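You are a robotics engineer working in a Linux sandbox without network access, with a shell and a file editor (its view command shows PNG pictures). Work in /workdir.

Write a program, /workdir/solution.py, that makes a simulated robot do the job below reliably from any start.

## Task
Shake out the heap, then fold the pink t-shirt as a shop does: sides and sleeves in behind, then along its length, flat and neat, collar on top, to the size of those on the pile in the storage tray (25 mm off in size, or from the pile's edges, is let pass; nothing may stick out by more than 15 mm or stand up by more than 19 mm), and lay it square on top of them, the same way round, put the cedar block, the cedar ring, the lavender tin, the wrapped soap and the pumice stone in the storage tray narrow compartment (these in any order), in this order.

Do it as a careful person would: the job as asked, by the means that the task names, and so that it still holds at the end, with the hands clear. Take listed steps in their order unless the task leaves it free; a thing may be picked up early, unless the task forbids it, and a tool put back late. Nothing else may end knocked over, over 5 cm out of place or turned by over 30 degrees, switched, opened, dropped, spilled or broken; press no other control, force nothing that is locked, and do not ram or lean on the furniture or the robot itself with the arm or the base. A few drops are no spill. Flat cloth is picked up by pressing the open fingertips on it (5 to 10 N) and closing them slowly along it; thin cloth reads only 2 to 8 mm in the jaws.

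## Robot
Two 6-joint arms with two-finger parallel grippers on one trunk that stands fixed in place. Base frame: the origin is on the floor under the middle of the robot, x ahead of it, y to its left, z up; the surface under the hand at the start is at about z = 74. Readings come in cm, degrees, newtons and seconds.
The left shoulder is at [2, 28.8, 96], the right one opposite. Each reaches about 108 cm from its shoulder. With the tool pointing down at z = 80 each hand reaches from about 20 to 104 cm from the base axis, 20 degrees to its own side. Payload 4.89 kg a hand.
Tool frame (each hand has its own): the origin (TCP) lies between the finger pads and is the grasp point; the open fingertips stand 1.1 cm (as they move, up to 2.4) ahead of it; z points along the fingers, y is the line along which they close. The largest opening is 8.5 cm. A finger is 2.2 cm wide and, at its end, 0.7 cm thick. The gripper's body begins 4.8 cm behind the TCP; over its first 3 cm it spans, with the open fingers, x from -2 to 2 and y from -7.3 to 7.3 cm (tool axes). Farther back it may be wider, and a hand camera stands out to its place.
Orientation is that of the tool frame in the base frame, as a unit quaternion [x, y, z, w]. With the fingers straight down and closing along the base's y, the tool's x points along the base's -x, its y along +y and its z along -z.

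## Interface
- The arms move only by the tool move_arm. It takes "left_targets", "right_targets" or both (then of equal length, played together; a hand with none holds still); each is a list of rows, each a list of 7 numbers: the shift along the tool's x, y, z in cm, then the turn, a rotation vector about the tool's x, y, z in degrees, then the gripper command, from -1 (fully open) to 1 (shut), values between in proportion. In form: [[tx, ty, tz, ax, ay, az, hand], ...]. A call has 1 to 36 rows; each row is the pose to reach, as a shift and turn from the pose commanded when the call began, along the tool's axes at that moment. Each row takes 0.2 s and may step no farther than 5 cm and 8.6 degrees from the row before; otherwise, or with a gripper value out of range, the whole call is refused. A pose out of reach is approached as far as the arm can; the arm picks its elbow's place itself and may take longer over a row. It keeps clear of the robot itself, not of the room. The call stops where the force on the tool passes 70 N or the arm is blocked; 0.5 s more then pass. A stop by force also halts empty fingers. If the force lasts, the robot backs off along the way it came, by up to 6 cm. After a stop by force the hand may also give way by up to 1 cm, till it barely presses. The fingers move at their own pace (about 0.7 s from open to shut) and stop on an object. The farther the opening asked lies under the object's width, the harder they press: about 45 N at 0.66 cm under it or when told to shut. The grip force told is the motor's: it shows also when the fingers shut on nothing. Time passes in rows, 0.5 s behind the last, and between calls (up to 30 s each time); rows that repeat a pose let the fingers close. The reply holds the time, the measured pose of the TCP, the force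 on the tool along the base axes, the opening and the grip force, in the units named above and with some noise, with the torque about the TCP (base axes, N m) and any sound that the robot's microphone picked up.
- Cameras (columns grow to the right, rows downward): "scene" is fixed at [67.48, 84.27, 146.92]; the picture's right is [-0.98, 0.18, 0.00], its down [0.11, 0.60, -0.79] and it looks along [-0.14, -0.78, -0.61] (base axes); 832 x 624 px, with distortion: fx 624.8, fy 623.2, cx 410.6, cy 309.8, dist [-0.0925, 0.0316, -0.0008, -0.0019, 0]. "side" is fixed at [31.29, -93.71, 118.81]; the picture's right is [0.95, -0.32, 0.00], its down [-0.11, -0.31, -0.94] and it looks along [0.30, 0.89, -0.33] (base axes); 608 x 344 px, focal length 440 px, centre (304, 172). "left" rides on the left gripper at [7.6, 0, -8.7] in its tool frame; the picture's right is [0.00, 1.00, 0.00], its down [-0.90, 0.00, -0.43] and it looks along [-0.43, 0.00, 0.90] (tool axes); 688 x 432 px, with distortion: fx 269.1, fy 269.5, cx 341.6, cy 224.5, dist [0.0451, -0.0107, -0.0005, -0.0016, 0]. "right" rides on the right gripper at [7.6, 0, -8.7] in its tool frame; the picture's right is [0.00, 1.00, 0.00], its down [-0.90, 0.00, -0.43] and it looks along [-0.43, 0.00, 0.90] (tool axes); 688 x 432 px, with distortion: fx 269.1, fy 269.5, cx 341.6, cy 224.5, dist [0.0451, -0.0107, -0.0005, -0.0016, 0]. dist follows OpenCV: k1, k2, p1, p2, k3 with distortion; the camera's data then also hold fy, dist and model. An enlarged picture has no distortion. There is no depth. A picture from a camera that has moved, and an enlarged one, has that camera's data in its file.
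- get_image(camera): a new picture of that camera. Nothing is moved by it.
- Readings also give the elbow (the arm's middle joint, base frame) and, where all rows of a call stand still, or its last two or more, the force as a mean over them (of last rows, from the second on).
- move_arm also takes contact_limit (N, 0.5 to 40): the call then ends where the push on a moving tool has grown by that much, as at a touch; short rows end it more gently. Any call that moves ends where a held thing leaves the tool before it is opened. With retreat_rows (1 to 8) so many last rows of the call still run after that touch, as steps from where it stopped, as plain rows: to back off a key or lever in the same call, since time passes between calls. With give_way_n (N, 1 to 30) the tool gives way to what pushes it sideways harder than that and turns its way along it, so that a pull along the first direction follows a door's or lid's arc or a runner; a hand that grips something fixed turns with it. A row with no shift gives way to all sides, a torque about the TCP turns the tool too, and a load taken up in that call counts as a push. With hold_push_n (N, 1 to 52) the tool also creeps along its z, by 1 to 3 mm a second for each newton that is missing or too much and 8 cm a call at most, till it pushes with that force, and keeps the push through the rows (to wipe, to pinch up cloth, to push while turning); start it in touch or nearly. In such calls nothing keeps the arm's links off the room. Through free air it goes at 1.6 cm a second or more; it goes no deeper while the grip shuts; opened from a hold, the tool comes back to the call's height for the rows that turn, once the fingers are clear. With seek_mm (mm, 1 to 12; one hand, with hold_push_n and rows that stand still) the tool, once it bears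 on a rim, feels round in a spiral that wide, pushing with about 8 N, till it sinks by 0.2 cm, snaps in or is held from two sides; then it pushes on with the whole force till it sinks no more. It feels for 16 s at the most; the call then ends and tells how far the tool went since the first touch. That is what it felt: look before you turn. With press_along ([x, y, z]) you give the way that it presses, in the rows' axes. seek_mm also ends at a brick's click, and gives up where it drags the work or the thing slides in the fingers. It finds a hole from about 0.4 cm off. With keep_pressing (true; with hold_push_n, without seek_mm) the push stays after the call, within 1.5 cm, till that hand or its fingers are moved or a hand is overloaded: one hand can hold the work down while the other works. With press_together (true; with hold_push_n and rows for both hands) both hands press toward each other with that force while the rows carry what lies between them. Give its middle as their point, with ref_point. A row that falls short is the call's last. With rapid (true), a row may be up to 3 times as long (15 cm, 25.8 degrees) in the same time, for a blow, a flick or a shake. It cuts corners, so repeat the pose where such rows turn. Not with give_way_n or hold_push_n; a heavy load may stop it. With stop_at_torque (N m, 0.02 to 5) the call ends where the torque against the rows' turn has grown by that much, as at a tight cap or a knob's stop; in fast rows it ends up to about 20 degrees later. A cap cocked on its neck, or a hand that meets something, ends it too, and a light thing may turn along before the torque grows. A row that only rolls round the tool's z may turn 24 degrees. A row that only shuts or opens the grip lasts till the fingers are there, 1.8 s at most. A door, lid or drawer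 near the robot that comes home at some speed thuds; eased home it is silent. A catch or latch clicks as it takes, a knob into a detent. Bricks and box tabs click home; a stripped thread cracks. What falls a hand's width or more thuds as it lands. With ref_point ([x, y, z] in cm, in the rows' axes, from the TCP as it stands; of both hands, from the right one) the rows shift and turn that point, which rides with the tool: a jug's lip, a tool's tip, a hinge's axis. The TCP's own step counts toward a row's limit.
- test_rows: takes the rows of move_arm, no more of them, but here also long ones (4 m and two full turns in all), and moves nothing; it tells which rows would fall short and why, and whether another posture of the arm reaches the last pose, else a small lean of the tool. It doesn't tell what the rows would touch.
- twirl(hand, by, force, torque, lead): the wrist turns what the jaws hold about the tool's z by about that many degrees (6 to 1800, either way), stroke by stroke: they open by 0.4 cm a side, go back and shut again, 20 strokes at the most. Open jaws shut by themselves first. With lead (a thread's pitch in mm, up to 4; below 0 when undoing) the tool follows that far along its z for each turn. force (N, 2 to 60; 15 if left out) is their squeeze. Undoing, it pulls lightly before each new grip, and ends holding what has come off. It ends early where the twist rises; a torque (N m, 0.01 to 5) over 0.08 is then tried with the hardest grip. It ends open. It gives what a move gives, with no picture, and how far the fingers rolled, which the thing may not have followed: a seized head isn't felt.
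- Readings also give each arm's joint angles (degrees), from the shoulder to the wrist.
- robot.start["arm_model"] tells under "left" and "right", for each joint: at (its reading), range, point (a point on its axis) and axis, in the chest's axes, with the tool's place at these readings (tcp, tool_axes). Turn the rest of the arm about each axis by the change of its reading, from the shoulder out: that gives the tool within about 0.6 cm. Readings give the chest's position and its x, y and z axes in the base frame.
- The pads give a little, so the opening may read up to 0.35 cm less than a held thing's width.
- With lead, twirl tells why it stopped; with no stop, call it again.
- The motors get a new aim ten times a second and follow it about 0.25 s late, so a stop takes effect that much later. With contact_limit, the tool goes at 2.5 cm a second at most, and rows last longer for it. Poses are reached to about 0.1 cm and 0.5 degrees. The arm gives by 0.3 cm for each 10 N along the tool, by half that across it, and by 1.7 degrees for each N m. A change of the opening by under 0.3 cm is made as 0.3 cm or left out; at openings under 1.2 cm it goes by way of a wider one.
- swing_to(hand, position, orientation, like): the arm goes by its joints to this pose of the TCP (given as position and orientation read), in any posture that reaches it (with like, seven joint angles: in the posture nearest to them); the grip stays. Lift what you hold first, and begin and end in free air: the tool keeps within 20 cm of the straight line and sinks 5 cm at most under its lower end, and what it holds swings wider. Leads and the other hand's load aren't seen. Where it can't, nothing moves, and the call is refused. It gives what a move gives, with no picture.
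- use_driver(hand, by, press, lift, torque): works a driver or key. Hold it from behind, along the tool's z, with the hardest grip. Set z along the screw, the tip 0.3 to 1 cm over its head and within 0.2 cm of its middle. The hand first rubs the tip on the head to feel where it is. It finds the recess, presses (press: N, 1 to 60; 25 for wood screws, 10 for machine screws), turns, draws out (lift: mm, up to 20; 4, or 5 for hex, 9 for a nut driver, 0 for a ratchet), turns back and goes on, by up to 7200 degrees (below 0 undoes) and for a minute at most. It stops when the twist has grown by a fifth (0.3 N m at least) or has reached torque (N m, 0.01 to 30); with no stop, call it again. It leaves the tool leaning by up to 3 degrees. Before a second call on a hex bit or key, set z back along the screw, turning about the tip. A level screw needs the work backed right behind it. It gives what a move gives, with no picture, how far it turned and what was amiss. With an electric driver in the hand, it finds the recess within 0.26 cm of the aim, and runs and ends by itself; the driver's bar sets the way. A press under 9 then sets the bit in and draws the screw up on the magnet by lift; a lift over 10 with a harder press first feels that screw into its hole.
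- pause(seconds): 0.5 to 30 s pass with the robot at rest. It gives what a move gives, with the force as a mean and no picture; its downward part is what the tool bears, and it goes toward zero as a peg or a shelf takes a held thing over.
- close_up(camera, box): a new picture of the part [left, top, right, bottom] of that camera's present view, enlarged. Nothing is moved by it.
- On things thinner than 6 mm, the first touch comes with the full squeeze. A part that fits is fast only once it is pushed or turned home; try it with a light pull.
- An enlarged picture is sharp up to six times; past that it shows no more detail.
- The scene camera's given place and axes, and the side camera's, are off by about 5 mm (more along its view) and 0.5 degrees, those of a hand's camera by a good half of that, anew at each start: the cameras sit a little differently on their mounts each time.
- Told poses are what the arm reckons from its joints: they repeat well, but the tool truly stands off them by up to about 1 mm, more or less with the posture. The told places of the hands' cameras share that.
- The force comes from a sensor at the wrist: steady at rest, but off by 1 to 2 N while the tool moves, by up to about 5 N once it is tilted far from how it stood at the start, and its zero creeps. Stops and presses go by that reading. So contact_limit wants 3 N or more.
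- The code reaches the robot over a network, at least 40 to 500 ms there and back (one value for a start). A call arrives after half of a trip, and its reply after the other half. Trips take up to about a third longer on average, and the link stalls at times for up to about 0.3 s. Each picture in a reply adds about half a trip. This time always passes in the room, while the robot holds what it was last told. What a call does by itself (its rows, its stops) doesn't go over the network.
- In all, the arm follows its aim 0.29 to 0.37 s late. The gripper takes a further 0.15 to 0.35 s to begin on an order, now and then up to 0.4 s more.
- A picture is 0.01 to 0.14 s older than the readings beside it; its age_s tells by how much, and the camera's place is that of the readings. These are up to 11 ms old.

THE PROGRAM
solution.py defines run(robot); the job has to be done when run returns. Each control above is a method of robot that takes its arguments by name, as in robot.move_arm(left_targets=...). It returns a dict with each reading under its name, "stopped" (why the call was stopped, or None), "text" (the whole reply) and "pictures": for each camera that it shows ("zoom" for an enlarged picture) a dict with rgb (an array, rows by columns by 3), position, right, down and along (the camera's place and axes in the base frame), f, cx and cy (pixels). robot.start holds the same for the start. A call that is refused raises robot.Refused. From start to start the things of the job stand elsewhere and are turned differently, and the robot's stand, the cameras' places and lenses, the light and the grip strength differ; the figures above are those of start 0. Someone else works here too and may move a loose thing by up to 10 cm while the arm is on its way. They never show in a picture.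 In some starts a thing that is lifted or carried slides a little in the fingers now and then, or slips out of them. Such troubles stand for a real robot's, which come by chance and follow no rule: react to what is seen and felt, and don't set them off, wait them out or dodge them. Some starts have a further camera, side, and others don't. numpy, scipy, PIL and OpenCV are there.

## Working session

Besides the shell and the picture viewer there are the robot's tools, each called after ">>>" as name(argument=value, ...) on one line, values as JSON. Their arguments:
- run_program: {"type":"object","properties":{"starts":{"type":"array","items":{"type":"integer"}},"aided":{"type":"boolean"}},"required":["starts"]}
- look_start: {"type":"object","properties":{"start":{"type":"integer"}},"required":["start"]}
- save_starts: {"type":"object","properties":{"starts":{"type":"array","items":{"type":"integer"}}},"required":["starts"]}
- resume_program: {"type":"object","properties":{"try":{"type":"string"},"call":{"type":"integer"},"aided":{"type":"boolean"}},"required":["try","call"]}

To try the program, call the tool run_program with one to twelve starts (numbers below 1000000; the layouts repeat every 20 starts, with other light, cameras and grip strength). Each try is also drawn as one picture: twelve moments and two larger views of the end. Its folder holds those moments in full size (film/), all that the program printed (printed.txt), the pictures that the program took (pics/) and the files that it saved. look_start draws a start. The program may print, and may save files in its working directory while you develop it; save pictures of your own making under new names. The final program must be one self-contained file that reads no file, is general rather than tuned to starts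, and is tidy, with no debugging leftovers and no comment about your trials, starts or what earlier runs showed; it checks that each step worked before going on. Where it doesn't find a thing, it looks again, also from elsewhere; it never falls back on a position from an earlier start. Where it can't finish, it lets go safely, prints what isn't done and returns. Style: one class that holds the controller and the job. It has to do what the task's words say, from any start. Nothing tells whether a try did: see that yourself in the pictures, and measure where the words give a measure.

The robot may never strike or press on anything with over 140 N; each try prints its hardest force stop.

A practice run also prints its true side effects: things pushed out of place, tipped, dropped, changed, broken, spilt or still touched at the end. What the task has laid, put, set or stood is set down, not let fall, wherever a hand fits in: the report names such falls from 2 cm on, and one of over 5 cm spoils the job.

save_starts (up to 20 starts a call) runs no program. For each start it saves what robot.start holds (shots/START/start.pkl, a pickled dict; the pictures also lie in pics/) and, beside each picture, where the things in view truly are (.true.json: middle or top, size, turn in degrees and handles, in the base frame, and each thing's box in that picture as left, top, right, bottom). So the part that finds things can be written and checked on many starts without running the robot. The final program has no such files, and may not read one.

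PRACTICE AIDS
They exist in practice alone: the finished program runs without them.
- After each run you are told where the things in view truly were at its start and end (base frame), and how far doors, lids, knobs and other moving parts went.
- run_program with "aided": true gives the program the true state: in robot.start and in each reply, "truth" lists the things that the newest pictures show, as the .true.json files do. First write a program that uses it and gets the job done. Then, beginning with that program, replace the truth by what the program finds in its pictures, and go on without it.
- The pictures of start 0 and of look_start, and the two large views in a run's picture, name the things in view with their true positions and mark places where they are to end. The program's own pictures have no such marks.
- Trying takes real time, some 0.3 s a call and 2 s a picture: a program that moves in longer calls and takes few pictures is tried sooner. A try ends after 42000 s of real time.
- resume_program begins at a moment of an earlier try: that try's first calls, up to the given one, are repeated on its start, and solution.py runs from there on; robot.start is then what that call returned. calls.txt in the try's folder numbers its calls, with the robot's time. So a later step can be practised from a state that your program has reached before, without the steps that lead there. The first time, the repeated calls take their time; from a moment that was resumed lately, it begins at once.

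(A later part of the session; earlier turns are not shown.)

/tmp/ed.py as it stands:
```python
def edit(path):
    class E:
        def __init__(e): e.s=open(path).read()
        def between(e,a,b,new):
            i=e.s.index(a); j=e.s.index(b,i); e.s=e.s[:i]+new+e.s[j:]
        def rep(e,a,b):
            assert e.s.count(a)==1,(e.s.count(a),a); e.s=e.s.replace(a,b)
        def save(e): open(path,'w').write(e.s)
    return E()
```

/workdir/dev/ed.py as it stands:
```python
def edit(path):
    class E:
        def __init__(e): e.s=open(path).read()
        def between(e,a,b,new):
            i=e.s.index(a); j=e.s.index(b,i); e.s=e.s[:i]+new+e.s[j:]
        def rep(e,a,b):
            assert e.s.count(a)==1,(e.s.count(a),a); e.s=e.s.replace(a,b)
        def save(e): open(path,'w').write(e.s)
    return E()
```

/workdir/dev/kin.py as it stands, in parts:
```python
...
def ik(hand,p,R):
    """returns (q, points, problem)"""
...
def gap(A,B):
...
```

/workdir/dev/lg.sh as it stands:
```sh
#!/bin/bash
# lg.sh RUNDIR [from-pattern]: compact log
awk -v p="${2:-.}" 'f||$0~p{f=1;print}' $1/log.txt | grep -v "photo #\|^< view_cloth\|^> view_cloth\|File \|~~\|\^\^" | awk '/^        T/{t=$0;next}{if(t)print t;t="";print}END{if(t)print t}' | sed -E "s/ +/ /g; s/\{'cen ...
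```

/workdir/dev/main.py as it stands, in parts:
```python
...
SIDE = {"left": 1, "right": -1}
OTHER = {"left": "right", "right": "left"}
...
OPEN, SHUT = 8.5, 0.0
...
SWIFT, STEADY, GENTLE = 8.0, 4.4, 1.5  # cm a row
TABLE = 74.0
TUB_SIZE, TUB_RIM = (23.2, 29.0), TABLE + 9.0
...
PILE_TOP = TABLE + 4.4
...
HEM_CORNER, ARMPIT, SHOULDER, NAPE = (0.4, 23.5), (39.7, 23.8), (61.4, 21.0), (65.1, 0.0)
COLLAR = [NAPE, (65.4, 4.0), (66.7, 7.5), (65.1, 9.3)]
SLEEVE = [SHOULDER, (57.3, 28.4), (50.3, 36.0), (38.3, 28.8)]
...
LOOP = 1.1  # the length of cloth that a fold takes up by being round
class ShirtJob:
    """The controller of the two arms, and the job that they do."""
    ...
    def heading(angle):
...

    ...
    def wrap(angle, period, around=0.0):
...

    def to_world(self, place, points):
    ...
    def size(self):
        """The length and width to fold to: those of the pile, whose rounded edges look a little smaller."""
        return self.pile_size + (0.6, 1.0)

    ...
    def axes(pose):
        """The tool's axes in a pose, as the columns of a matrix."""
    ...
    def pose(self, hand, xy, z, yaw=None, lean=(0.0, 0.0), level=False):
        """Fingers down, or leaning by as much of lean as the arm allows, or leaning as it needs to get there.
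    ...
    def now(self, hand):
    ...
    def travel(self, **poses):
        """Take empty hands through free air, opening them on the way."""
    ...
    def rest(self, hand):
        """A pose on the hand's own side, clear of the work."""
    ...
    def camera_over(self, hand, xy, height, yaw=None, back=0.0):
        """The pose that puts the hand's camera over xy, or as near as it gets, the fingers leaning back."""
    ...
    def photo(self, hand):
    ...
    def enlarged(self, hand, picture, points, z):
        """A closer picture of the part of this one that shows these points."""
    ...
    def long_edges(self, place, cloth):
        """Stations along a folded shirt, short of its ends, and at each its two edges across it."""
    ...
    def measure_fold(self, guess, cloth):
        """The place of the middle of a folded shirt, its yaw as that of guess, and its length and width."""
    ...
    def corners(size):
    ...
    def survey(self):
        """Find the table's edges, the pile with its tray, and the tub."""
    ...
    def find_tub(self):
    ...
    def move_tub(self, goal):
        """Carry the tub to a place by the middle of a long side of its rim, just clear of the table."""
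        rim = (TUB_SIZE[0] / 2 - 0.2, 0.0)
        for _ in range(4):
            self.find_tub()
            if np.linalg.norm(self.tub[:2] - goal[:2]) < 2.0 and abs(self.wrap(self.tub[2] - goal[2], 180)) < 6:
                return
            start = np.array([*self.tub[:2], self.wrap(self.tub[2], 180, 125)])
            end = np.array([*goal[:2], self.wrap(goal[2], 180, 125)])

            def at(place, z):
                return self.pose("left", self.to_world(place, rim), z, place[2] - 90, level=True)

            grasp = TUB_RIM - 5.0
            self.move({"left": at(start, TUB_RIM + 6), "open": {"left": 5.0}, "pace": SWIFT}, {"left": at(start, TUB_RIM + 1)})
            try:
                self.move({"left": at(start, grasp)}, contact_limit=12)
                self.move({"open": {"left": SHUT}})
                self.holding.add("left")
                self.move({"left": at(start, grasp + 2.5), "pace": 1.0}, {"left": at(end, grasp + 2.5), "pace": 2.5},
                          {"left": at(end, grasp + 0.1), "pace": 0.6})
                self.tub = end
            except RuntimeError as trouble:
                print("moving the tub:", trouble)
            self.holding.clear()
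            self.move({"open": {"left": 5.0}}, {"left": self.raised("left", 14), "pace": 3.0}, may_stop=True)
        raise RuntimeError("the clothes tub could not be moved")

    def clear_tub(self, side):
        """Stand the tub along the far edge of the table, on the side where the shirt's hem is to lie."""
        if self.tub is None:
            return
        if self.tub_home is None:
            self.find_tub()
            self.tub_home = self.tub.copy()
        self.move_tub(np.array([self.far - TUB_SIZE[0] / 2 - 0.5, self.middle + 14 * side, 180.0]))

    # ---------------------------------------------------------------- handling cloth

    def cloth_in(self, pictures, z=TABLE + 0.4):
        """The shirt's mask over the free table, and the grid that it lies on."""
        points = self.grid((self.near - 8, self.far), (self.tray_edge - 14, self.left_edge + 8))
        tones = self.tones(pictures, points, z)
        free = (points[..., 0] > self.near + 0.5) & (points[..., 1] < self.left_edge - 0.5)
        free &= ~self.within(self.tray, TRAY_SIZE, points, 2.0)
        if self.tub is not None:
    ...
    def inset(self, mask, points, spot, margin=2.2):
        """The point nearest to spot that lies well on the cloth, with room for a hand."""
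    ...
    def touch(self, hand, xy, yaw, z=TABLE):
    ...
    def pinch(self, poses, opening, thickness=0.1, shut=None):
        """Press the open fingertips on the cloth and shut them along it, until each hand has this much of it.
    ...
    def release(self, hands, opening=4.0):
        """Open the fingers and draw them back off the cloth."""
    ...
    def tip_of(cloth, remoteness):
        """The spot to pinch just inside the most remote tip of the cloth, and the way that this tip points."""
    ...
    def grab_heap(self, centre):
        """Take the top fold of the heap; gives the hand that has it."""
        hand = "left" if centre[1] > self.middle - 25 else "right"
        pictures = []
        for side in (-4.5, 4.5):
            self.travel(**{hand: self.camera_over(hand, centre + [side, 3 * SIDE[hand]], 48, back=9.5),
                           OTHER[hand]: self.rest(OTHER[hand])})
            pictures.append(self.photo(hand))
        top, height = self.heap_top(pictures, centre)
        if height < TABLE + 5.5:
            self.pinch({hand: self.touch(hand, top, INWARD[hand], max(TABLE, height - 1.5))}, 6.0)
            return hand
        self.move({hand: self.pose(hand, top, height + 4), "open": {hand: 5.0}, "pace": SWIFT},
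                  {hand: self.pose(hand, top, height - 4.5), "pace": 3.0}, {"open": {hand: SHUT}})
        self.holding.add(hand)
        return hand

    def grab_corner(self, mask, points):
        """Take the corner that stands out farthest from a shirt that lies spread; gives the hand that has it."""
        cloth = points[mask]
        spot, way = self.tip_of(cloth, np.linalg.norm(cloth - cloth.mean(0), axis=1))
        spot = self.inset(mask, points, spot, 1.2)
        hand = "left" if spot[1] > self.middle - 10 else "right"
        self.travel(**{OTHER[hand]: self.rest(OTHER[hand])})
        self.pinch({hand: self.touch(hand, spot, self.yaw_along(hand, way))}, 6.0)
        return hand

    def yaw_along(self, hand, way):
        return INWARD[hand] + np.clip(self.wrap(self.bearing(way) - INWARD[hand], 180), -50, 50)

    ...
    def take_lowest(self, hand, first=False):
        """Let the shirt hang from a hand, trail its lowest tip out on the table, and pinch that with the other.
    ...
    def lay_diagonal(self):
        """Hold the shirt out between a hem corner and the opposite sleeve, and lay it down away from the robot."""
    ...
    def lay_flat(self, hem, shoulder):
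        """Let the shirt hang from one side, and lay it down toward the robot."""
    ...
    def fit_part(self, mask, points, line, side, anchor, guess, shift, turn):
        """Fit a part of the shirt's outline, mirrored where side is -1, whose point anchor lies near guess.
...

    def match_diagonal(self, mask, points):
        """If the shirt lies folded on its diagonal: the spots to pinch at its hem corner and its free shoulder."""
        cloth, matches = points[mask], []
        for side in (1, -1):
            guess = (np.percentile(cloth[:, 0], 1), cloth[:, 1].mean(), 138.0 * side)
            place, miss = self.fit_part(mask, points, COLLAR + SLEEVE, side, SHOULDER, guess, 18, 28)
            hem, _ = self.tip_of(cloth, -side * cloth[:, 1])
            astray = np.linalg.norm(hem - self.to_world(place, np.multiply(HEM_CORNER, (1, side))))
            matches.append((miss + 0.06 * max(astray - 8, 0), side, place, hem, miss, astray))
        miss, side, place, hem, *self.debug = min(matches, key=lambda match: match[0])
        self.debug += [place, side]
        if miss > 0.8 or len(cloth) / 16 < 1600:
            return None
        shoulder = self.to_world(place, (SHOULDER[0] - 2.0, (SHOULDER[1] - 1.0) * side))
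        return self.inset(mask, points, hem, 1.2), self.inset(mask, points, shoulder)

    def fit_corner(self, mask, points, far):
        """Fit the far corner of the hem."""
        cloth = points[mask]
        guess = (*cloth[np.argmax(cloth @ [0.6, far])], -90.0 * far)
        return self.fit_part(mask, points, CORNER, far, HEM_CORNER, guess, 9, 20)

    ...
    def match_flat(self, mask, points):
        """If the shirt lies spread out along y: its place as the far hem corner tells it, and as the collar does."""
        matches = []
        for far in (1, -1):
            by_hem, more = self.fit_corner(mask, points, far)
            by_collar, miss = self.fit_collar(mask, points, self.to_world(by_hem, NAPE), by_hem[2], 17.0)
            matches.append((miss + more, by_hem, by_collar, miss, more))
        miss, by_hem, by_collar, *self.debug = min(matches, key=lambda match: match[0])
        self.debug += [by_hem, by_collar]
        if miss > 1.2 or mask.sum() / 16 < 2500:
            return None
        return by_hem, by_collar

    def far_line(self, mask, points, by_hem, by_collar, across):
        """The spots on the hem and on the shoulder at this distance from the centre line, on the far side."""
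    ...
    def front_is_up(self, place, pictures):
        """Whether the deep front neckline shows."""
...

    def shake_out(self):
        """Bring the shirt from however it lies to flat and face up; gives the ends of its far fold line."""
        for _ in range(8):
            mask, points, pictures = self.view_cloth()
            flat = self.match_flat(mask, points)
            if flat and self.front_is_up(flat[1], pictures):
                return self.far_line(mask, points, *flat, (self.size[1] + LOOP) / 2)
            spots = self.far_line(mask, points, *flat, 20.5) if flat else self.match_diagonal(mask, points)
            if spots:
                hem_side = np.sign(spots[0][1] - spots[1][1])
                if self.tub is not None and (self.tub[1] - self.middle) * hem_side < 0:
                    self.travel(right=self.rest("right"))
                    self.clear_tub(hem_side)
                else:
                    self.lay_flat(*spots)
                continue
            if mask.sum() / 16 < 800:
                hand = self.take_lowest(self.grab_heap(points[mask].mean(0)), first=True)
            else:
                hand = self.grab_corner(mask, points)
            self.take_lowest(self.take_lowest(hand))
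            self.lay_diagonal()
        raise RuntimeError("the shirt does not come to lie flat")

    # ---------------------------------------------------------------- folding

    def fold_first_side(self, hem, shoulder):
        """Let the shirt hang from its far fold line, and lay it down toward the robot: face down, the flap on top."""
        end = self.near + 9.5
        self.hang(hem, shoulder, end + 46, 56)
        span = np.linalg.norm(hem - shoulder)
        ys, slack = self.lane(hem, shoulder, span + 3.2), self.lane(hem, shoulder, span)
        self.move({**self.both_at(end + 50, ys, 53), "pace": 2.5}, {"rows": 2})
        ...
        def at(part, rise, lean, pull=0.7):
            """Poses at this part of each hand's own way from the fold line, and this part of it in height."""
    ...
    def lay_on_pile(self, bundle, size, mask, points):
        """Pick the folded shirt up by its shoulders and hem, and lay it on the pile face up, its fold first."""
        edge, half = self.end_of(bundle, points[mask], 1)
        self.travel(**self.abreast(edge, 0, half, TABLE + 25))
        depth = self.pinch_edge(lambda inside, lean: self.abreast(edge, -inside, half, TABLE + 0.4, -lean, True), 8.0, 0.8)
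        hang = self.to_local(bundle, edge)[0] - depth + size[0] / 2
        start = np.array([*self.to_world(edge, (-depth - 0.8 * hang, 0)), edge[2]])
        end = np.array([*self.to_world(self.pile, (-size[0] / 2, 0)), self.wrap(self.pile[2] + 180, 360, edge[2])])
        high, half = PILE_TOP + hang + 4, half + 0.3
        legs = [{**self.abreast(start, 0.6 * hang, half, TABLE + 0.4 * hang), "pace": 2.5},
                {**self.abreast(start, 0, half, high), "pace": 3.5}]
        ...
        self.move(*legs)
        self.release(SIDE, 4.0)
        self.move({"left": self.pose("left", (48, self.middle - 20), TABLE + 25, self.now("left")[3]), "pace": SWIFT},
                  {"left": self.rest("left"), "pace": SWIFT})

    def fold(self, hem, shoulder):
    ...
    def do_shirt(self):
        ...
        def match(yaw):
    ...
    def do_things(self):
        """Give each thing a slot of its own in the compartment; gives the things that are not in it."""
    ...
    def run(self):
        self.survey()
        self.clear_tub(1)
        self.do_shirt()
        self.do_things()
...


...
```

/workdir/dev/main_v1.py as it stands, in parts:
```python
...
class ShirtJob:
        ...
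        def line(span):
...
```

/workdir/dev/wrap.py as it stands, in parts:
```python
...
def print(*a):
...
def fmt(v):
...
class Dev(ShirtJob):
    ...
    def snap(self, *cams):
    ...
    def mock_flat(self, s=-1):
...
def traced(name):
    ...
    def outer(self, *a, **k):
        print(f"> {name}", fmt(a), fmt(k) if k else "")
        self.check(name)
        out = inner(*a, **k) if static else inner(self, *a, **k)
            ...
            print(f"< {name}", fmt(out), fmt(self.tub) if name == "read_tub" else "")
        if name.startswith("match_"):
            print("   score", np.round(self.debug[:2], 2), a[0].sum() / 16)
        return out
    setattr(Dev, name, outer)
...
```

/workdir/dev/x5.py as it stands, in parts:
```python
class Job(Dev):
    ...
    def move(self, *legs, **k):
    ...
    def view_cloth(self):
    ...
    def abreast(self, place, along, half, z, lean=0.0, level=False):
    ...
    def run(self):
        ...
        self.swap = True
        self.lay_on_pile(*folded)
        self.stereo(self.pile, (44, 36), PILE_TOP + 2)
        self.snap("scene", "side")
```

View /workdir/dev/o.png

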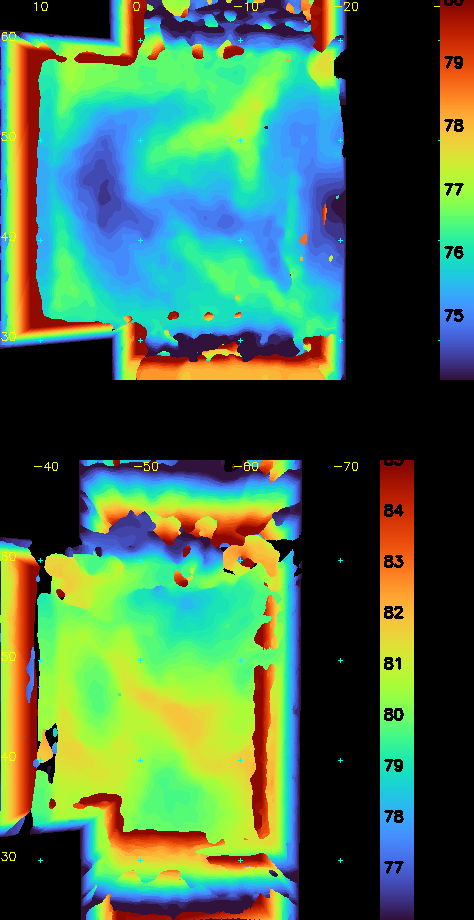

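```bash
cd /workdir
python3 - <<'EOF'
import sys; sys.path.insert(0,'dev')
from ed import edit
e=edit('dev/main.py')
e.rep('return self.pile_size + (0.6, 1.0)','return self.pile_size + (0.8, 0.3)')
e.between('    def clear_tub(self, side):','    # ---------------------------------------------------------------- handling cloth','''    def clear_tub(self):
        """Stand the tub along the far edge of the table, out of the way of the shirt and its sleeves."""
        if self.tub is not None:
            self.find_tub()
            self.tub_home = self.tub.copy()
            self.move_tub(np.array([self.far - TUB_SIZE[0] / 2 - 0.5, self.middle - 14, 180.0]))

''')
e.rep('''            end = np.array([*goal[:2], self.wrap(goal[2], 180, 125)])
''','''            end = np.array([*goal[:2], self.wrap(goal[2], 180, 125)])
            inner, outer = sorted((start, end), key=lambda place: place[0])
            round_heap = np.array([max(inner[0], outer[0] - 8), inner[1], outer[2]])
''')
e.rep('''                self.move({"left": at(start, grasp + 2.5), "pace": 1.0}, {"left": at(end, grasp + 2.5), "pace": 2.5},
                          {"left": at(end, grasp + 0.1), "pace": 0.6})''','''                self.move({"left": at(start, grasp + 2.5), "pace": 1.0},
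                          *({"left": at(place, grasp + 2.5), "pace": 2.5} for place in (round_heap, end)),
                          {"left": at(end, grasp + 0.1), "pace": 0.6})''')
e.rep('''        hand = "left" if centre[1] > self.middle - 25 else "right"
''','''        hand = "right" if centre[1] < 28 else "left"
''')
e.between('    def grab_corner(self','    def yaw_along(','''    def grab_tip(self, mask, points, remoteness, hand=None):
        """Take the most remote tip of a shirt that lies spread; gives the hand that has it."""
        spot, way = self.tip_of(points[mask], remoteness)
        spot = self.inset(mask, points, spot, 1.2)
        hand = hand or ("left" if spot[1] > self.middle - 10 else "right")
        self.travel(**{OTHER[hand]: self.rest(OTHER[hand])})
        self.pinch({hand: self.touch(hand, spot, self.yaw_along(hand, way))}, 6.0)
        return hand

''')
e.between('    def match_diagonal(','    def fit_corner(','''    def match_diagonal(self, mask, points):
        """If the shirt lies folded on its diagonal: its free hem corner, shoulder and sleeve tip."""
        cloth, matches = points[mask], []
        for side in (1, -1):
            guess = (np.percentile(cloth[:, 0], 1), cloth[:, 1].mean(), 138.0 * side)
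            place, miss = self.fit_part(mask, points, COLLAR + SLEEVE, side, SHOULDER, guess, 18, 28)
            hem, _ = self.tip_of(cloth, -side * cloth[:, 1])
            astray = np.linalg.norm(hem - self.to_world(place, np.multiply(HEM_CORNER, (1, side))))
            marks = self.to_world(place, np.multiply([np.subtract(SHOULDER, (2.0, 1.0)), SLEEVE[2]], (1, side)))
            matches.append((miss + 0.06 * max(astray - 8, 0), hem, *marks))
        miss, *spots = min(matches, key=lambda match: match[0])
        return spots if miss < 0.8 and mask.sum() / 16 > 1600 else None

''')
e.rep('''            matches.append((miss + more, by_hem, by_collar, miss, more))
        miss, by_hem, by_collar, *self.debug = min(matches, key=lambda match: match[0])
        self.debug += [by_hem, by_collar]
''','''            matches.append((miss + more, by_hem, by_collar))
        miss, by_hem, by_collar = min(matches, key=lambda match: match[0])
''')
e.between('    def shake_out(self):','    # ---------------------------------------------------------------- folding','''    def shake_out(self):
        """Bring the shirt to lie flat and face up, its hem toward the tray; gives the ends of its far fold line."""
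        for _ in range(10):
            mask, points, pictures = self.view_cloth()
            cloth, flat = points[mask], self.match_flat(mask, points)
            if flat and flat[1][2] > 0:
                if self.front_is_up(flat[1], pictures):
                    return self.far_line(mask, points, *flat, (self.size[1] + LOOP) / 2)
                self.lay_flat(*self.far_line(mask, points, *flat, 20.5))
                continue
            hem, shoulder, sleeve = self.match_diagonal(mask, points) or [None] * 3
            if hem is None and mask.sum() / 16 < 800:
                hand = self.take_lowest(self.take_lowest(self.grab_heap(cloth.mean(0)), first=True))
            elif hem is None:
                hand = self.take_lowest(self.grab_tip(mask, points, np.linalg.norm(cloth - cloth.mean(0), axis=1)))
            elif hem[1] > shoulder[1]:  # the wrong way round: from a sleeve in the left hand, the right gets the hem
                hand = self.grab_tip(mask, points, -np.linalg.norm(cloth - sleeve, axis=1), "left")
            else:
                self.lay_flat(self.inset(mask, points, hem, 1.2), self.inset(mask, points, shoulder))
                continue
            self.take_lowest(hand)
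            self.lay_diagonal()
        raise RuntimeError("the shirt does not come to lie flat")

''')
e.rep('''        self.release(SIDE, 4.0)
        self.move({"left": self.pose("left", (48, self.middle - 20), TABLE + 25, self.now("left")[3]), "pace": SWIFT},
                  {"left": self.rest("left"), "pace": SWIFT})
''','''        self.let_down(end, size[0], half)

    def let_down(self, end, length, half):
        self.release(SIDE, 4.0)
        self.smooth_collar(end, length, half)

    def smooth_collar(self, end, length, half, height=1.6, lean=-30):
        """Stroke along both shoulders with shut fingers, to roll out what the grip has curled back."""
        self.move({**self.abreast(end, 15 - length, half, PILE_TOP + 8, lean), "open": dict.fromkeys(SIDE, SHUT)},
                  {**self.abreast(end, 14 - length, half, PILE_TOP + height, lean), "pace": 2.0},
                  {**self.abreast(end, -length - 1, half, PILE_TOP + height, lean), "pace": GENTLE},
                  self.abreast(end, -length - 1, half, PILE_TOP + 12, lean))

    def leave_pile(self):
        self.move({"left": self.pose("left", (48, self.middle - 20), TABLE + 25, self.now("left")[3]), "pace": SWIFT},
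                  {"left": self.rest("left"), "pace": SWIFT})
''')
e.rep('''                self.lay_on_pile(*folded)
                return True''','''                self.lay_on_pile(*folded)
                self.leave_pile()
                return True''')
e.rep('self.clear_tub(1)','self.clear_tub()')
e.save()
e=edit('dev/wrap.py')
e.rep('''        if name.startswith("match_"):
            print("   score", np.round(self.debug[:2], 2), a[0].sum() / 16)
''','''        if name.startswith("match_"):
            print("   area", a[0].sum() / 16)
''')
e.rep('grab_corner','grab_tip smooth_collar')
e.rep('''        print(f"> {name}", fmt(a), fmt(k) if k else "")
''','''        if name != "fit_part":
            print(f"> {name}", fmt(a), fmt(k) if k else "")
''')
e.save()
EOF
cat dev/x2.py; cat runs/013_start7/calls.txt | sed -n '1,3p;50,58p;$p' | cut -c1-160
```

```text
class Enough(Exception):
    pass


class Job(Dev):
    def check(self, name):
        if not self.mock and name in ("grab_heap", "lay_flat", "tuck", "lay_on_pile", "stow") and time.time() - _T0 > (6300 if name != "grab_heap" else 3600):
            raise Enough(name)

    def lay_flat(self, hem, upper, w):
        super().lay_flat(hem, upper, w)
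        if self.mock:
            c = self.robot.c
            s = 1 if upper[1] > hem[1] else -1
            c.x = np.c_[max(self.near + 4, 26) + 22 + s * (1 if getattr(self, 'again', 0) else -1) * c.uv[:, 0], self.middle + s * (c.uv[:, 1] - 32), 74.3 + 0 * c.uv[:, 0]]
            c.v[:] = 0
            self.again = 1

    def move(self, *legs, **k):
        out = super().move(*legs, **k)
        if self.holding and getattr(self, "filming", False):
            self.snap("scene", "side")
        return out

    def tuck(self, *a):
        self.filming = True
        super().tuck(*a)

    def view_cloth(self):
        out = super().view_cloth()
        self.snap("scene")
        return out

    def run(self):
        self.tuck_drag, self.tuck_lean = {0: (3, 30), 9: (3, 30), 1: (2, 0), 15: (2, 0), 7: (4, 45), 2: (4, 45)}.get(self.layout, (3, 30))
        self.sleeve_hold = (51.0, 27.0) if self.layout in (0, 1, 7) else (49.0, 31.0)
        self.survey()
        print(self.near, self.far, self.left_edge, fmt(self.pile), fmt(self.pile_size), fmt(self.tray))
        self.clear_tub(self.left_edge - TUB_SIZE[1] / 2 - 8)
        builtins.print("shirt", self.do_shirt())
        self.filming = False
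        for dy in (-7, 7):
            self.travel(right=self.camera_over("right", self.pile[:2] + [0, dy], 45, back=9.5))
            self.enlarged("right", self.photo("right"), self.to_world(self.pile, self.corners((44, 36))), PILE_TOP + 2)
        self.snap("scene", "side")
        if not self.mock:
            self.stow("pumice stone", 0.0)
        self.travel(right=self.rest("right"))
        self.move_tub(self.tub_home)
        self.travel(left=self.rest("left"))
1 2.6 s move_arm
2 2.9 s get_image
3 3.0 s get_image
50 115.8 s move_arm
51 122.0 s move_arm
52 124.7 s move_arm
53 126.7 s move_arm
54 127.8 s move_arm
55 127.9 s get_image
56 128.0 s get_image
57 128.2 s get_image
58 128.3 s get_image
130 243.4 s get_image
```

```bash
cd /workdir; cat > dev/x6.py <<'EOF'


class Enough(Exception):
    pass


class Job(Dev):
    filming = False
    flips = 0

    def check(self, name):
        if not self.mock and name in ("take_lowest", "lay_flat") and time.time() - _T0 > (6600 if name == "take_lowest" else 8000):
            raise Enough(name)

    def lay_diagonal(self):
        super().lay_diagonal()
        if self.mock:
            self.mock_flat(1)

    def lay_flat(self, *a):
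        super().lay_flat(*a)
        if self.mock:
            self.mock_flat(1)

    def front_is_up(self, *a):
        self.flips += 1
        return self.flips > 1 if self.mock else ShirtJob.front_is_up(self, *a)

    def move(self, *legs, **k):
        out = super().move(*legs, **k)
        if self.holding and self.filming:
            self.snap("scene")
        return out

    def view_cloth(self):
        out = super().view_cloth()
        self.snap("scene")
        return out

    def measure_folded(self, guess, length):
        mask, points, _ = self.view_cloth()
        place, size = self.measure_fold(guess, points[mask])
        _, edges = self.long_edges(place, points[mask])
        print("   widths", np.round(edges[1] - edges[-1], 1)[::2])
        if abs(size[0] - length) > 6 and not self.mock:
            raise RuntimeError("length")
        return place, size, mask, points

    def look(self, end):
        self.snap("left", "right", "scene", "side")

    def let_down(self, end, length, half):
        kind = {1: 0, 15: 1, 2: 2, 19: 3, 16: 0, 9: 1}.get(self.layout, self.layout % 4)
        print("   variant", kind)
        if kind == 1:
            self.holding.clear()
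            self.move({**self.abreast(end, 9.5 - length, half, PILE_TOP + 2.0, -10), "open": dict.fromkeys(SIDE, 6.0), "rows": 4},
                      {**self.abreast(end, 9.5 - length, half, PILE_TOP + 1.0, -15), "pace": 0.5},
                      {**self.abreast(end, -length - 3, half, PILE_TOP + 1.0, -15), "pace": GENTLE},
                      self.abreast(end, -length - 3, half, PILE_TOP + 12, -15))
        else:
            self.release(SIDE, 4.0)
            self.look(end)
            self.smooth_collar(end, length, half - (2 if kind == 3 else 0), {0: 1.7, 2: 2.3, 3: 1.5}[kind])
        self.look(end)
        self.smooth_collar(end, length, half + 0.7, 1.3, -10)
        self.look(end)

    def stereo(self, xy, size, z):
        for dy in (-5, 5):
            self.travel(right=self.camera_over("right", xy[:2] + [0, dy], 52, back=9.5))
            self.enlarged("right", self.photo("right"), self.to_world(xy, self.corners(size)), z)

    def run(self):
        self.survey()
        print(self.near, self.far, self.left_edge, fmt(self.pile), fmt(self.pile_size), fmt(self.tray))
        self.clear_tub()
        self.filming = True
        builtins.print("shirt", self.do_shirt())
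        self.filming = False
        self.stereo(self.pile, (44, 36), PILE_TOP + 2)
        self.snap("scene", "side")
        if not self.mock:
            builtins.print("missing", self.do_things())
        self.travel(right=self.rest("right"))
        self.move_tub(self.tub_home)
        self.travel(left=self.rest("left"))
EOF
cat dev/main.py dev/wrap.py dev/x6.py > solution.py; for i in 1 15 2 19 16 9; do echo == $i; python3 dev/mock.py $i 2>&1 | tail -12; grep "folding the shirt\|moving the" /tmp/mock$i/log.txt; done
```

```text
== 1
   !! call 58 row 0: arms gap -0.5
   !! call 61 row 8: arms gap 2.4
   !! call 62 row 0: arms gap -0.4
   !! call 63 row 0: arms gap 1.7
   !! call 64 row 0: arms gap 0.8
   !! call 65 row 0: arms gap 1.7
   !! call 66 row 0: arms gap 0.8
   !! call 67 row 0: arms gap 1.7
   !! call 68 row 0: arms gap 0.7
EXC AssertionError('turn')
layout 1 clock 232 real 26
time 232.1999999999999
== 15
   !! call 18 row 13: right reach+1.0 at [ 52.  42. 143.]
   !! call 19 row 0: right reach+4.6 at [ 51.  45. 150.]
   !! call 58 row 2: arms gap 2.6
   !! call 61 row 7: arms gap 2.1
   !! call 62 row 0: arms gap -0.4
   !! call 68 row 10: arms gap 2.8
shirt True
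layout 15 clock 277 real 32
time 276.89999999999986
== 2
   !! call 60 row 10: arms gap 1.9
shirt True
layout 2 clock 277 real 35
time 276.59999999999985
== 19
   !! call 58 row 2: arms gap 2.4
   !! call 61 row 10: arms gap 2.0
   !! call 62 row 0: arms gap 2.0
   !! call 64 row 0: arms gap 2.9
   !! call 66 row 0: arms gap 2.9
shirt True
layout 19 clock 279 real 34
time 279.1999999999999
== 16
   !! call 17 row 15: right reach+1.3 at [ 45.  44. 149.]
   !! call 18 row 0: right reach+2.8 at [ 46.  45. 150.]
   !! call 56 row 7: arms gap 2.5
   !! call 57 row 0: arms gap 0.7
   !! call 60 row 7: arms gap 2.3
   !! call 61 row 0: arms gap -0.2
   !! call 63 row 0: arms gap 2.9
   !! call 65 row 0: arms gap 2.9
   !! call 67 row 0: arms gap 2.8
shirt True
layout 16 clock 281 real 48
time 281.0999999999999
== 9
   !! call 17 row 14: right reach+0.1 at [ 51.  40. 149.]
   !! call 18 row 0: right reach+1.6 at [ 51.  41. 150.]
   !! call 19 row 5: arms gap -0.6
   !! call 20 row 0: arms gap -0.6
   !! call 21 row 0: arms gap -0.6
   !! call 60 row 9: arms gap -1.0
   !! call 61 row 0: arms gap 0.7
shirt True
layout 9 clock 275 real 33
time 274.6999999999998
```

```bash
cd /workdir; dev/lg.sh /tmp/mock1 "> fold_hem" | grep -v "^ T" | sed -E 's/ F\[[^]]*\]//g; s/ w[0-9.]+ g[0-9]+//g' | cut -c1-170 | head -60; dev/lg.sh /tmp/mock9 "> grab_heap" | grep -v "^ T" | sed -E 's/ F\[[^]]*\]//g; s/ w[0-9.]+ g[0-9]+//g' | cut -c1-170 | head -24
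```

```text
> fold_hem ([40.9 26.6 91.3] [65.9 30.1] <(352, 366)> <(352, 366, 2)>) 
> end_of ([40.9 26.6 91.3] <(30970, 2)> -1) 
< end_of ([41.7 -6.2 91.3] 11.6) 
> end_of ([40.9 26.6 91.3] <(30970, 2)> 1) 
< end_of ([40.1 58.1 91.3] 11.6) 
< fit_part ([39.1 -6.7 89.2] 0.081) 
> pinch ({left:[53.2 -4.1 74.2 1.3 -12.1 4.1] right:[30.1 -4.6 74.2 1.3 -0.1 4.1]} 5.0 0.5 {left:[53.1 -2.1 74.2 1.3 -12.2 10.3] right:[30.0 -2.6 74.2 1.3 -0.2 10.3]}) 
 22s c175.2 #77 n13 | l [53.2 -4.1 74.4 1.3 -12.1 4.1] | r [30.1 -4.6 74.4 1.3 -0.1 4.1] 
 22s c182.5 #78 n14 {hold_push_n:9} | l [53.0 -2.0 74.0 1.3 -12.2 10.3] e0.8 | r [30.0 -2.5 74.0 1.3 -0.2 10.3] e0.8 
 23s c188.2 #79 n26 | l [53.4 5.1 88.5 1.3 -12.0 0.0] | r [29.5 4.5 88.5 1.3 0.0 0.0] 
< fit_part ([45.2 -27.6 100.0] 0.6) 
 24s c191.1 #81 n11 | l [46.3 19.5 76.0 1.3 -11.4 -25.0] | r [22.4 18.9 76.0 1.3 0.6 -25.0] 
> release ({left:1 right:-1} 3.0) 
 24s c192.8 #82 n6 | l [47.2 21.5 92.0 1.3 -11.4 -25.0] | r [22.3 21.0 92.0 1.3 0.6 -25.0] 
 24s c194.9 #83 n8 | l [48.0 44.7 116.8 -90.0 -0.0 0.0] | r [48.0 5.9 116.8 90.0 -0.0 -0.0] 
> measure_fold ([39.0 25.3 90.0] <(21892, 2)>) 
< measure_fold ([41.3 18.3 81.2] [44.6 35.9]) 
 widths [18.7 31.1 36.2 38.8 40. 32.7 34.5 35.9 35.5]
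> find_tray () 
 24s c197.0 #86 n6 | r [43.2 -29.6 117.7 90.0 -0.0 -9.5] 
> measure_fold ([43.2 -37.3 -5.9] <(28163, 2)>) 
< measure_fold ([43.2 -37.3 -5.9] [38.4 29.4]) 
> lay_on_pile ([41.3 18.3 81.2] [44.6 35.9] <(352, 366)> <(352, 366, 2)>) 
> end_of ([41.3 18.3 81.2] <(21892, 2)> 1) 
< end_of ([44.2 38.5 81.2] 14.7) 
 24s c199.9 #88 n11 | l [58.7 36.3 99.0 -8.8 -11.9 0.0] | r [29.7 40.7 99.0 -8.8 1.3 2.7] 
> pinch ({left:[58.2 33.0 74.4 -8.8 -12.6 -4.5] right:[29.2 37.5 74.4 -8.8 -0.7 -4.5]} 8.0 0.8 {left:[57.7 29.5 74.4 -8.8 -13.6 -11.3] right:[28.6 34.0 74.4 -8.8 -1.7 -11
 24s c202.0 #89 n8 | l [58.2 33.0 73.7 -8.8 -12.6 -4.5] | r [29.2 37.5 73.7 -8.8 -0.7 -4.5] 
 25s c209.3 #90 n14 {hold_push_n:9} | l [57.4 29.3 74.0 -8.8 -13.6 -11.3] e1.0 | r [28.6 33.8 74.0 -8.8 -1.7 -11.3] e1.0 
 25s c211.2 #91 n7 | l [58.2 33.0 73.7 -8.8 -12.6 -4.5] | r [29.2 37.5 73.7 -8.8 -0.7 -4.5] 
 25s c218.5 #92 n14 {hold_push_n:9} | l [57.4 29.3 74.0 -8.8 -13.6 -11.3] e1.0 | r [28.6 33.8 74.0 -8.8 -1.7 -11.3] e1.0 
 25s c220.4 #93 n7 | l [58.2 33.0 73.7 -8.8 -12.6 -4.5] | r [29.2 37.5 73.7 -8.8 -0.7 -4.5] 
 25s c227.7 #94 n14 {hold_push_n:9} | l [57.4 29.3 74.0 -8.8 -13.6 -11.3] e1.0 | r [28.6 33.8 74.0 -8.8 -1.7 -11.3] e1.0 
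 26s c232.2 #95 n20 | l [53.1 0.6 117.8 -6.0 -11.9 -0.0] | r [23.3 3.7 117.8 -6.0 -0.0 -0.0] 
Traceback (most recent call last):
AssertionError: turn

> grab_heap ([55.6 13.4]) 
 2s c26.7 #23 n5 | l [48.0 68.8 116.0 -90.0 -0.0 -0.0] | r [51.1 16.0 109.7 90.0 -0.0 -9.5] 
 2s c27.8 #25 n2 | l [48.0 68.8 116.0 -90.0 -0.0 -0.0] | r [58.9 15.1 110.1 90.0 3.8 -6.3] 
> heap_top ((pic pic) [55.6 13.4]) 
< heap_top ([55.1 7.4] 76.0) 
> pinch ({right:[55.1 7.4 74.5 90.0 0.0 0.0]} 6.0) 
 2s c30.3 #27 n9 | r [55.1 7.4 74.4 90.0 0.0 -0.0] 
 3s c37.6 #28 n14 {hold_push_n:9} | r [55.1 7.4 74.0 90.0 0.0 -0.0] e1.1 
< grab_heap right 
> take_lowest (right) {first:True}
 4s c42.5 #29 n22 | l [48.0 68.8 116.0 -90.0 -0.0 -0.0] | r [52.0 45.8 154.0 90.0 51.3 72.1] 
 4s c46.0 #30 n15 | l [52.0 44.2 110.8 -90.0 -0.0 -0.0] | r [52.0 -0.2 90.0 90.0 0.0 -0.0] 
> pinch ({left:[53.0 8.9 74.0 -84.5 0.0 0.0]} 6.0) 
 6s c48.9 #32 n11 | l [53.0 8.9 73.9 -84.5 -0.0 -0.0] 
 6s c56.2 #33 n14 {hold_push_n:9} | l [53.0 8.9 74.0 -84.5 -0.0 -0.0] e0.6 
< take_lowest left 
> take_lowest (left) 
 7s c60.7 #34 n20 | l [52.0 19.9 154.0 -90.0 32.4 -6.0] | r [48.0 -21.2 116.0 90.0 0.0 -0.0] 
 8s c64.4 #35 n16 | l [52.0 65.8 90.0 -90.0 0.0 -0.0] | r [52.0 21.4 110.8 90.0 0.0 -0.0] 
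> pinch ({right:[52.2 22.4 74.0 92.5 0.0 0.0]} 6.0) 
 8s c66.9 #37 n9 | r [52.2 22.4 73.9 92.5 0.0 -0.0] 
 9s c74.2 #38 n14 {hold_push_n:9} | r [52.2 22.4 74.0 92.5 0.0 -0.0] e0.6 
< take_lowest right 
> take_lowest (right) 
```

```bash
cd /workdir; cat > /tmp/g3.py <<'EOF'
import sys; sys.path.insert(0,'/workdir/dev')
import numpy as np, main
from kin import ik,gap
J=main.ShirtJob.__new__(main.ShirtJob)
def G(P):
    S={}
    for h,p in P.items():
        R=J.axes(p); q,pts,bad=ik(h,p[:3]-2.5*R[:,2],R)
        if bad: return -99
        S[h]=pts
    return gap(S['left'],S['right'])
def need(c,ang,z,lean,half=11.2):
    """smallest extra leans for gap>=4"""
    across=J.heading(ang-90); best=None
    for lx in range(-36,25,6):
      for ly in range(-30,13,6):
        for rx in (0,6,12,-6):
            cost=np.hypot(lx,ly)+abs(rx)
            if best and cost>=best[0]: continue
            P={'left':J.pose('left',c+across*half,z,ang-90,lean*J.heading(ang)+(lx,ly)),'right':J.pose('right',c-across*half,z,ang-90,lean*J.heading(ang)+(rx,0))}
            if G(P)>=4: best=(cost,lx,ly,rx)
    return best and best[1:]
if __name__=='__main__':
  for near in (18,23,28):
    x=near+21.3
    print('near',near)
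    for y,z,lean in((-30,83,0),(-25,75,10),(-10,90,0),(5,92,0),(20,82,-20),(27,76,-25),(29,92,-25),(33,99,0),(30,74,-5),(26,74,-11),(20,85,0),(5,110,0)):
        pl=np.array([x,y,90.]); print('  ',y,z,lean,'gap %.1f'%G(J.abreast(pl,0,11.2,z,lean)),need(pl[:2],90,z,lean))
EOF
python3 /tmp/g3.py
```

```text
near 18
   -30 83 0 gap 8.0 (-6, 0, 0)
   -25 75 10 gap 9.4 (0, 0, 0)
   -10 90 0 gap 10.8 (0, 0, 0)
   5 92 0 gap 9.4 (0, 0, 0)
   20 82 -20 gap 3.9 (-6, 0, 0)
   27 76 -25 gap 0.5 None
   29 92 -25 gap 1.8 None
   33 99 0 gap 3.0 (-12, -6, 0)
   30 74 -5 gap 3.0 (-12, 0, -6)
   26 74 -11 gap 3.4 (-6, 6, 0)
   20 85 0 gap 8.4 (-6, 0, 0)
   5 110 0 gap 9.4 (0, 0, 0)
near 23
   -30 83 0 gap 11.1 (0, 0, 0)
   -25 75 10 gap 11.8 (0, 0, 0)
   -10 90 0 gap 10.5 (0, 0, 0)
   5 92 0 gap 9.3 (-6, 0, 0)
   20 82 -20 gap 5.7 (-6, 0, 0)
   27 76 -25 gap 3.4 (-12, 6, 0)
   29 92 -25 gap 3.1 (-6, -12, -6)
   33 99 0 gap 3.1 (-12, -6, 0)
   30 74 -5 gap 5.8 (-6, 0, 0)
   26 74 -11 gap 5.9 (-6, 0, 0)
   20 85 0 gap 8.4 (-6, 0, 0)
   5 110 0 gap 9.3 (-6, 0, 0)
near 28
   -30 83 0 gap 9.6 (0, 0, 0)
   -25 75 10 gap 10.1 (0, 0, 0)
   -10 90 0 gap 10.2 (0, 0, 0)
   5 92 0 gap 9.1 (-6, 0, 0)
   20 82 -20 gap 7.5 (-6, 0, 0)
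   27 76 -25 gap 6.1 (-6, 0, 0)
   29 92 -25 gap 3.8 (0, -12, 0)
   33 99 0 gap 3.0 (-12, -6, 0)
   30 74 -5 gap 8.2 (-6, 0, 0)
   26 74 -11 gap 8.2 (-6, 0, 0)
   20 85 0 gap 8.4 (-6, 0, 0)
   5 110 0 gap 9.1 (-6, 0, 0)
```

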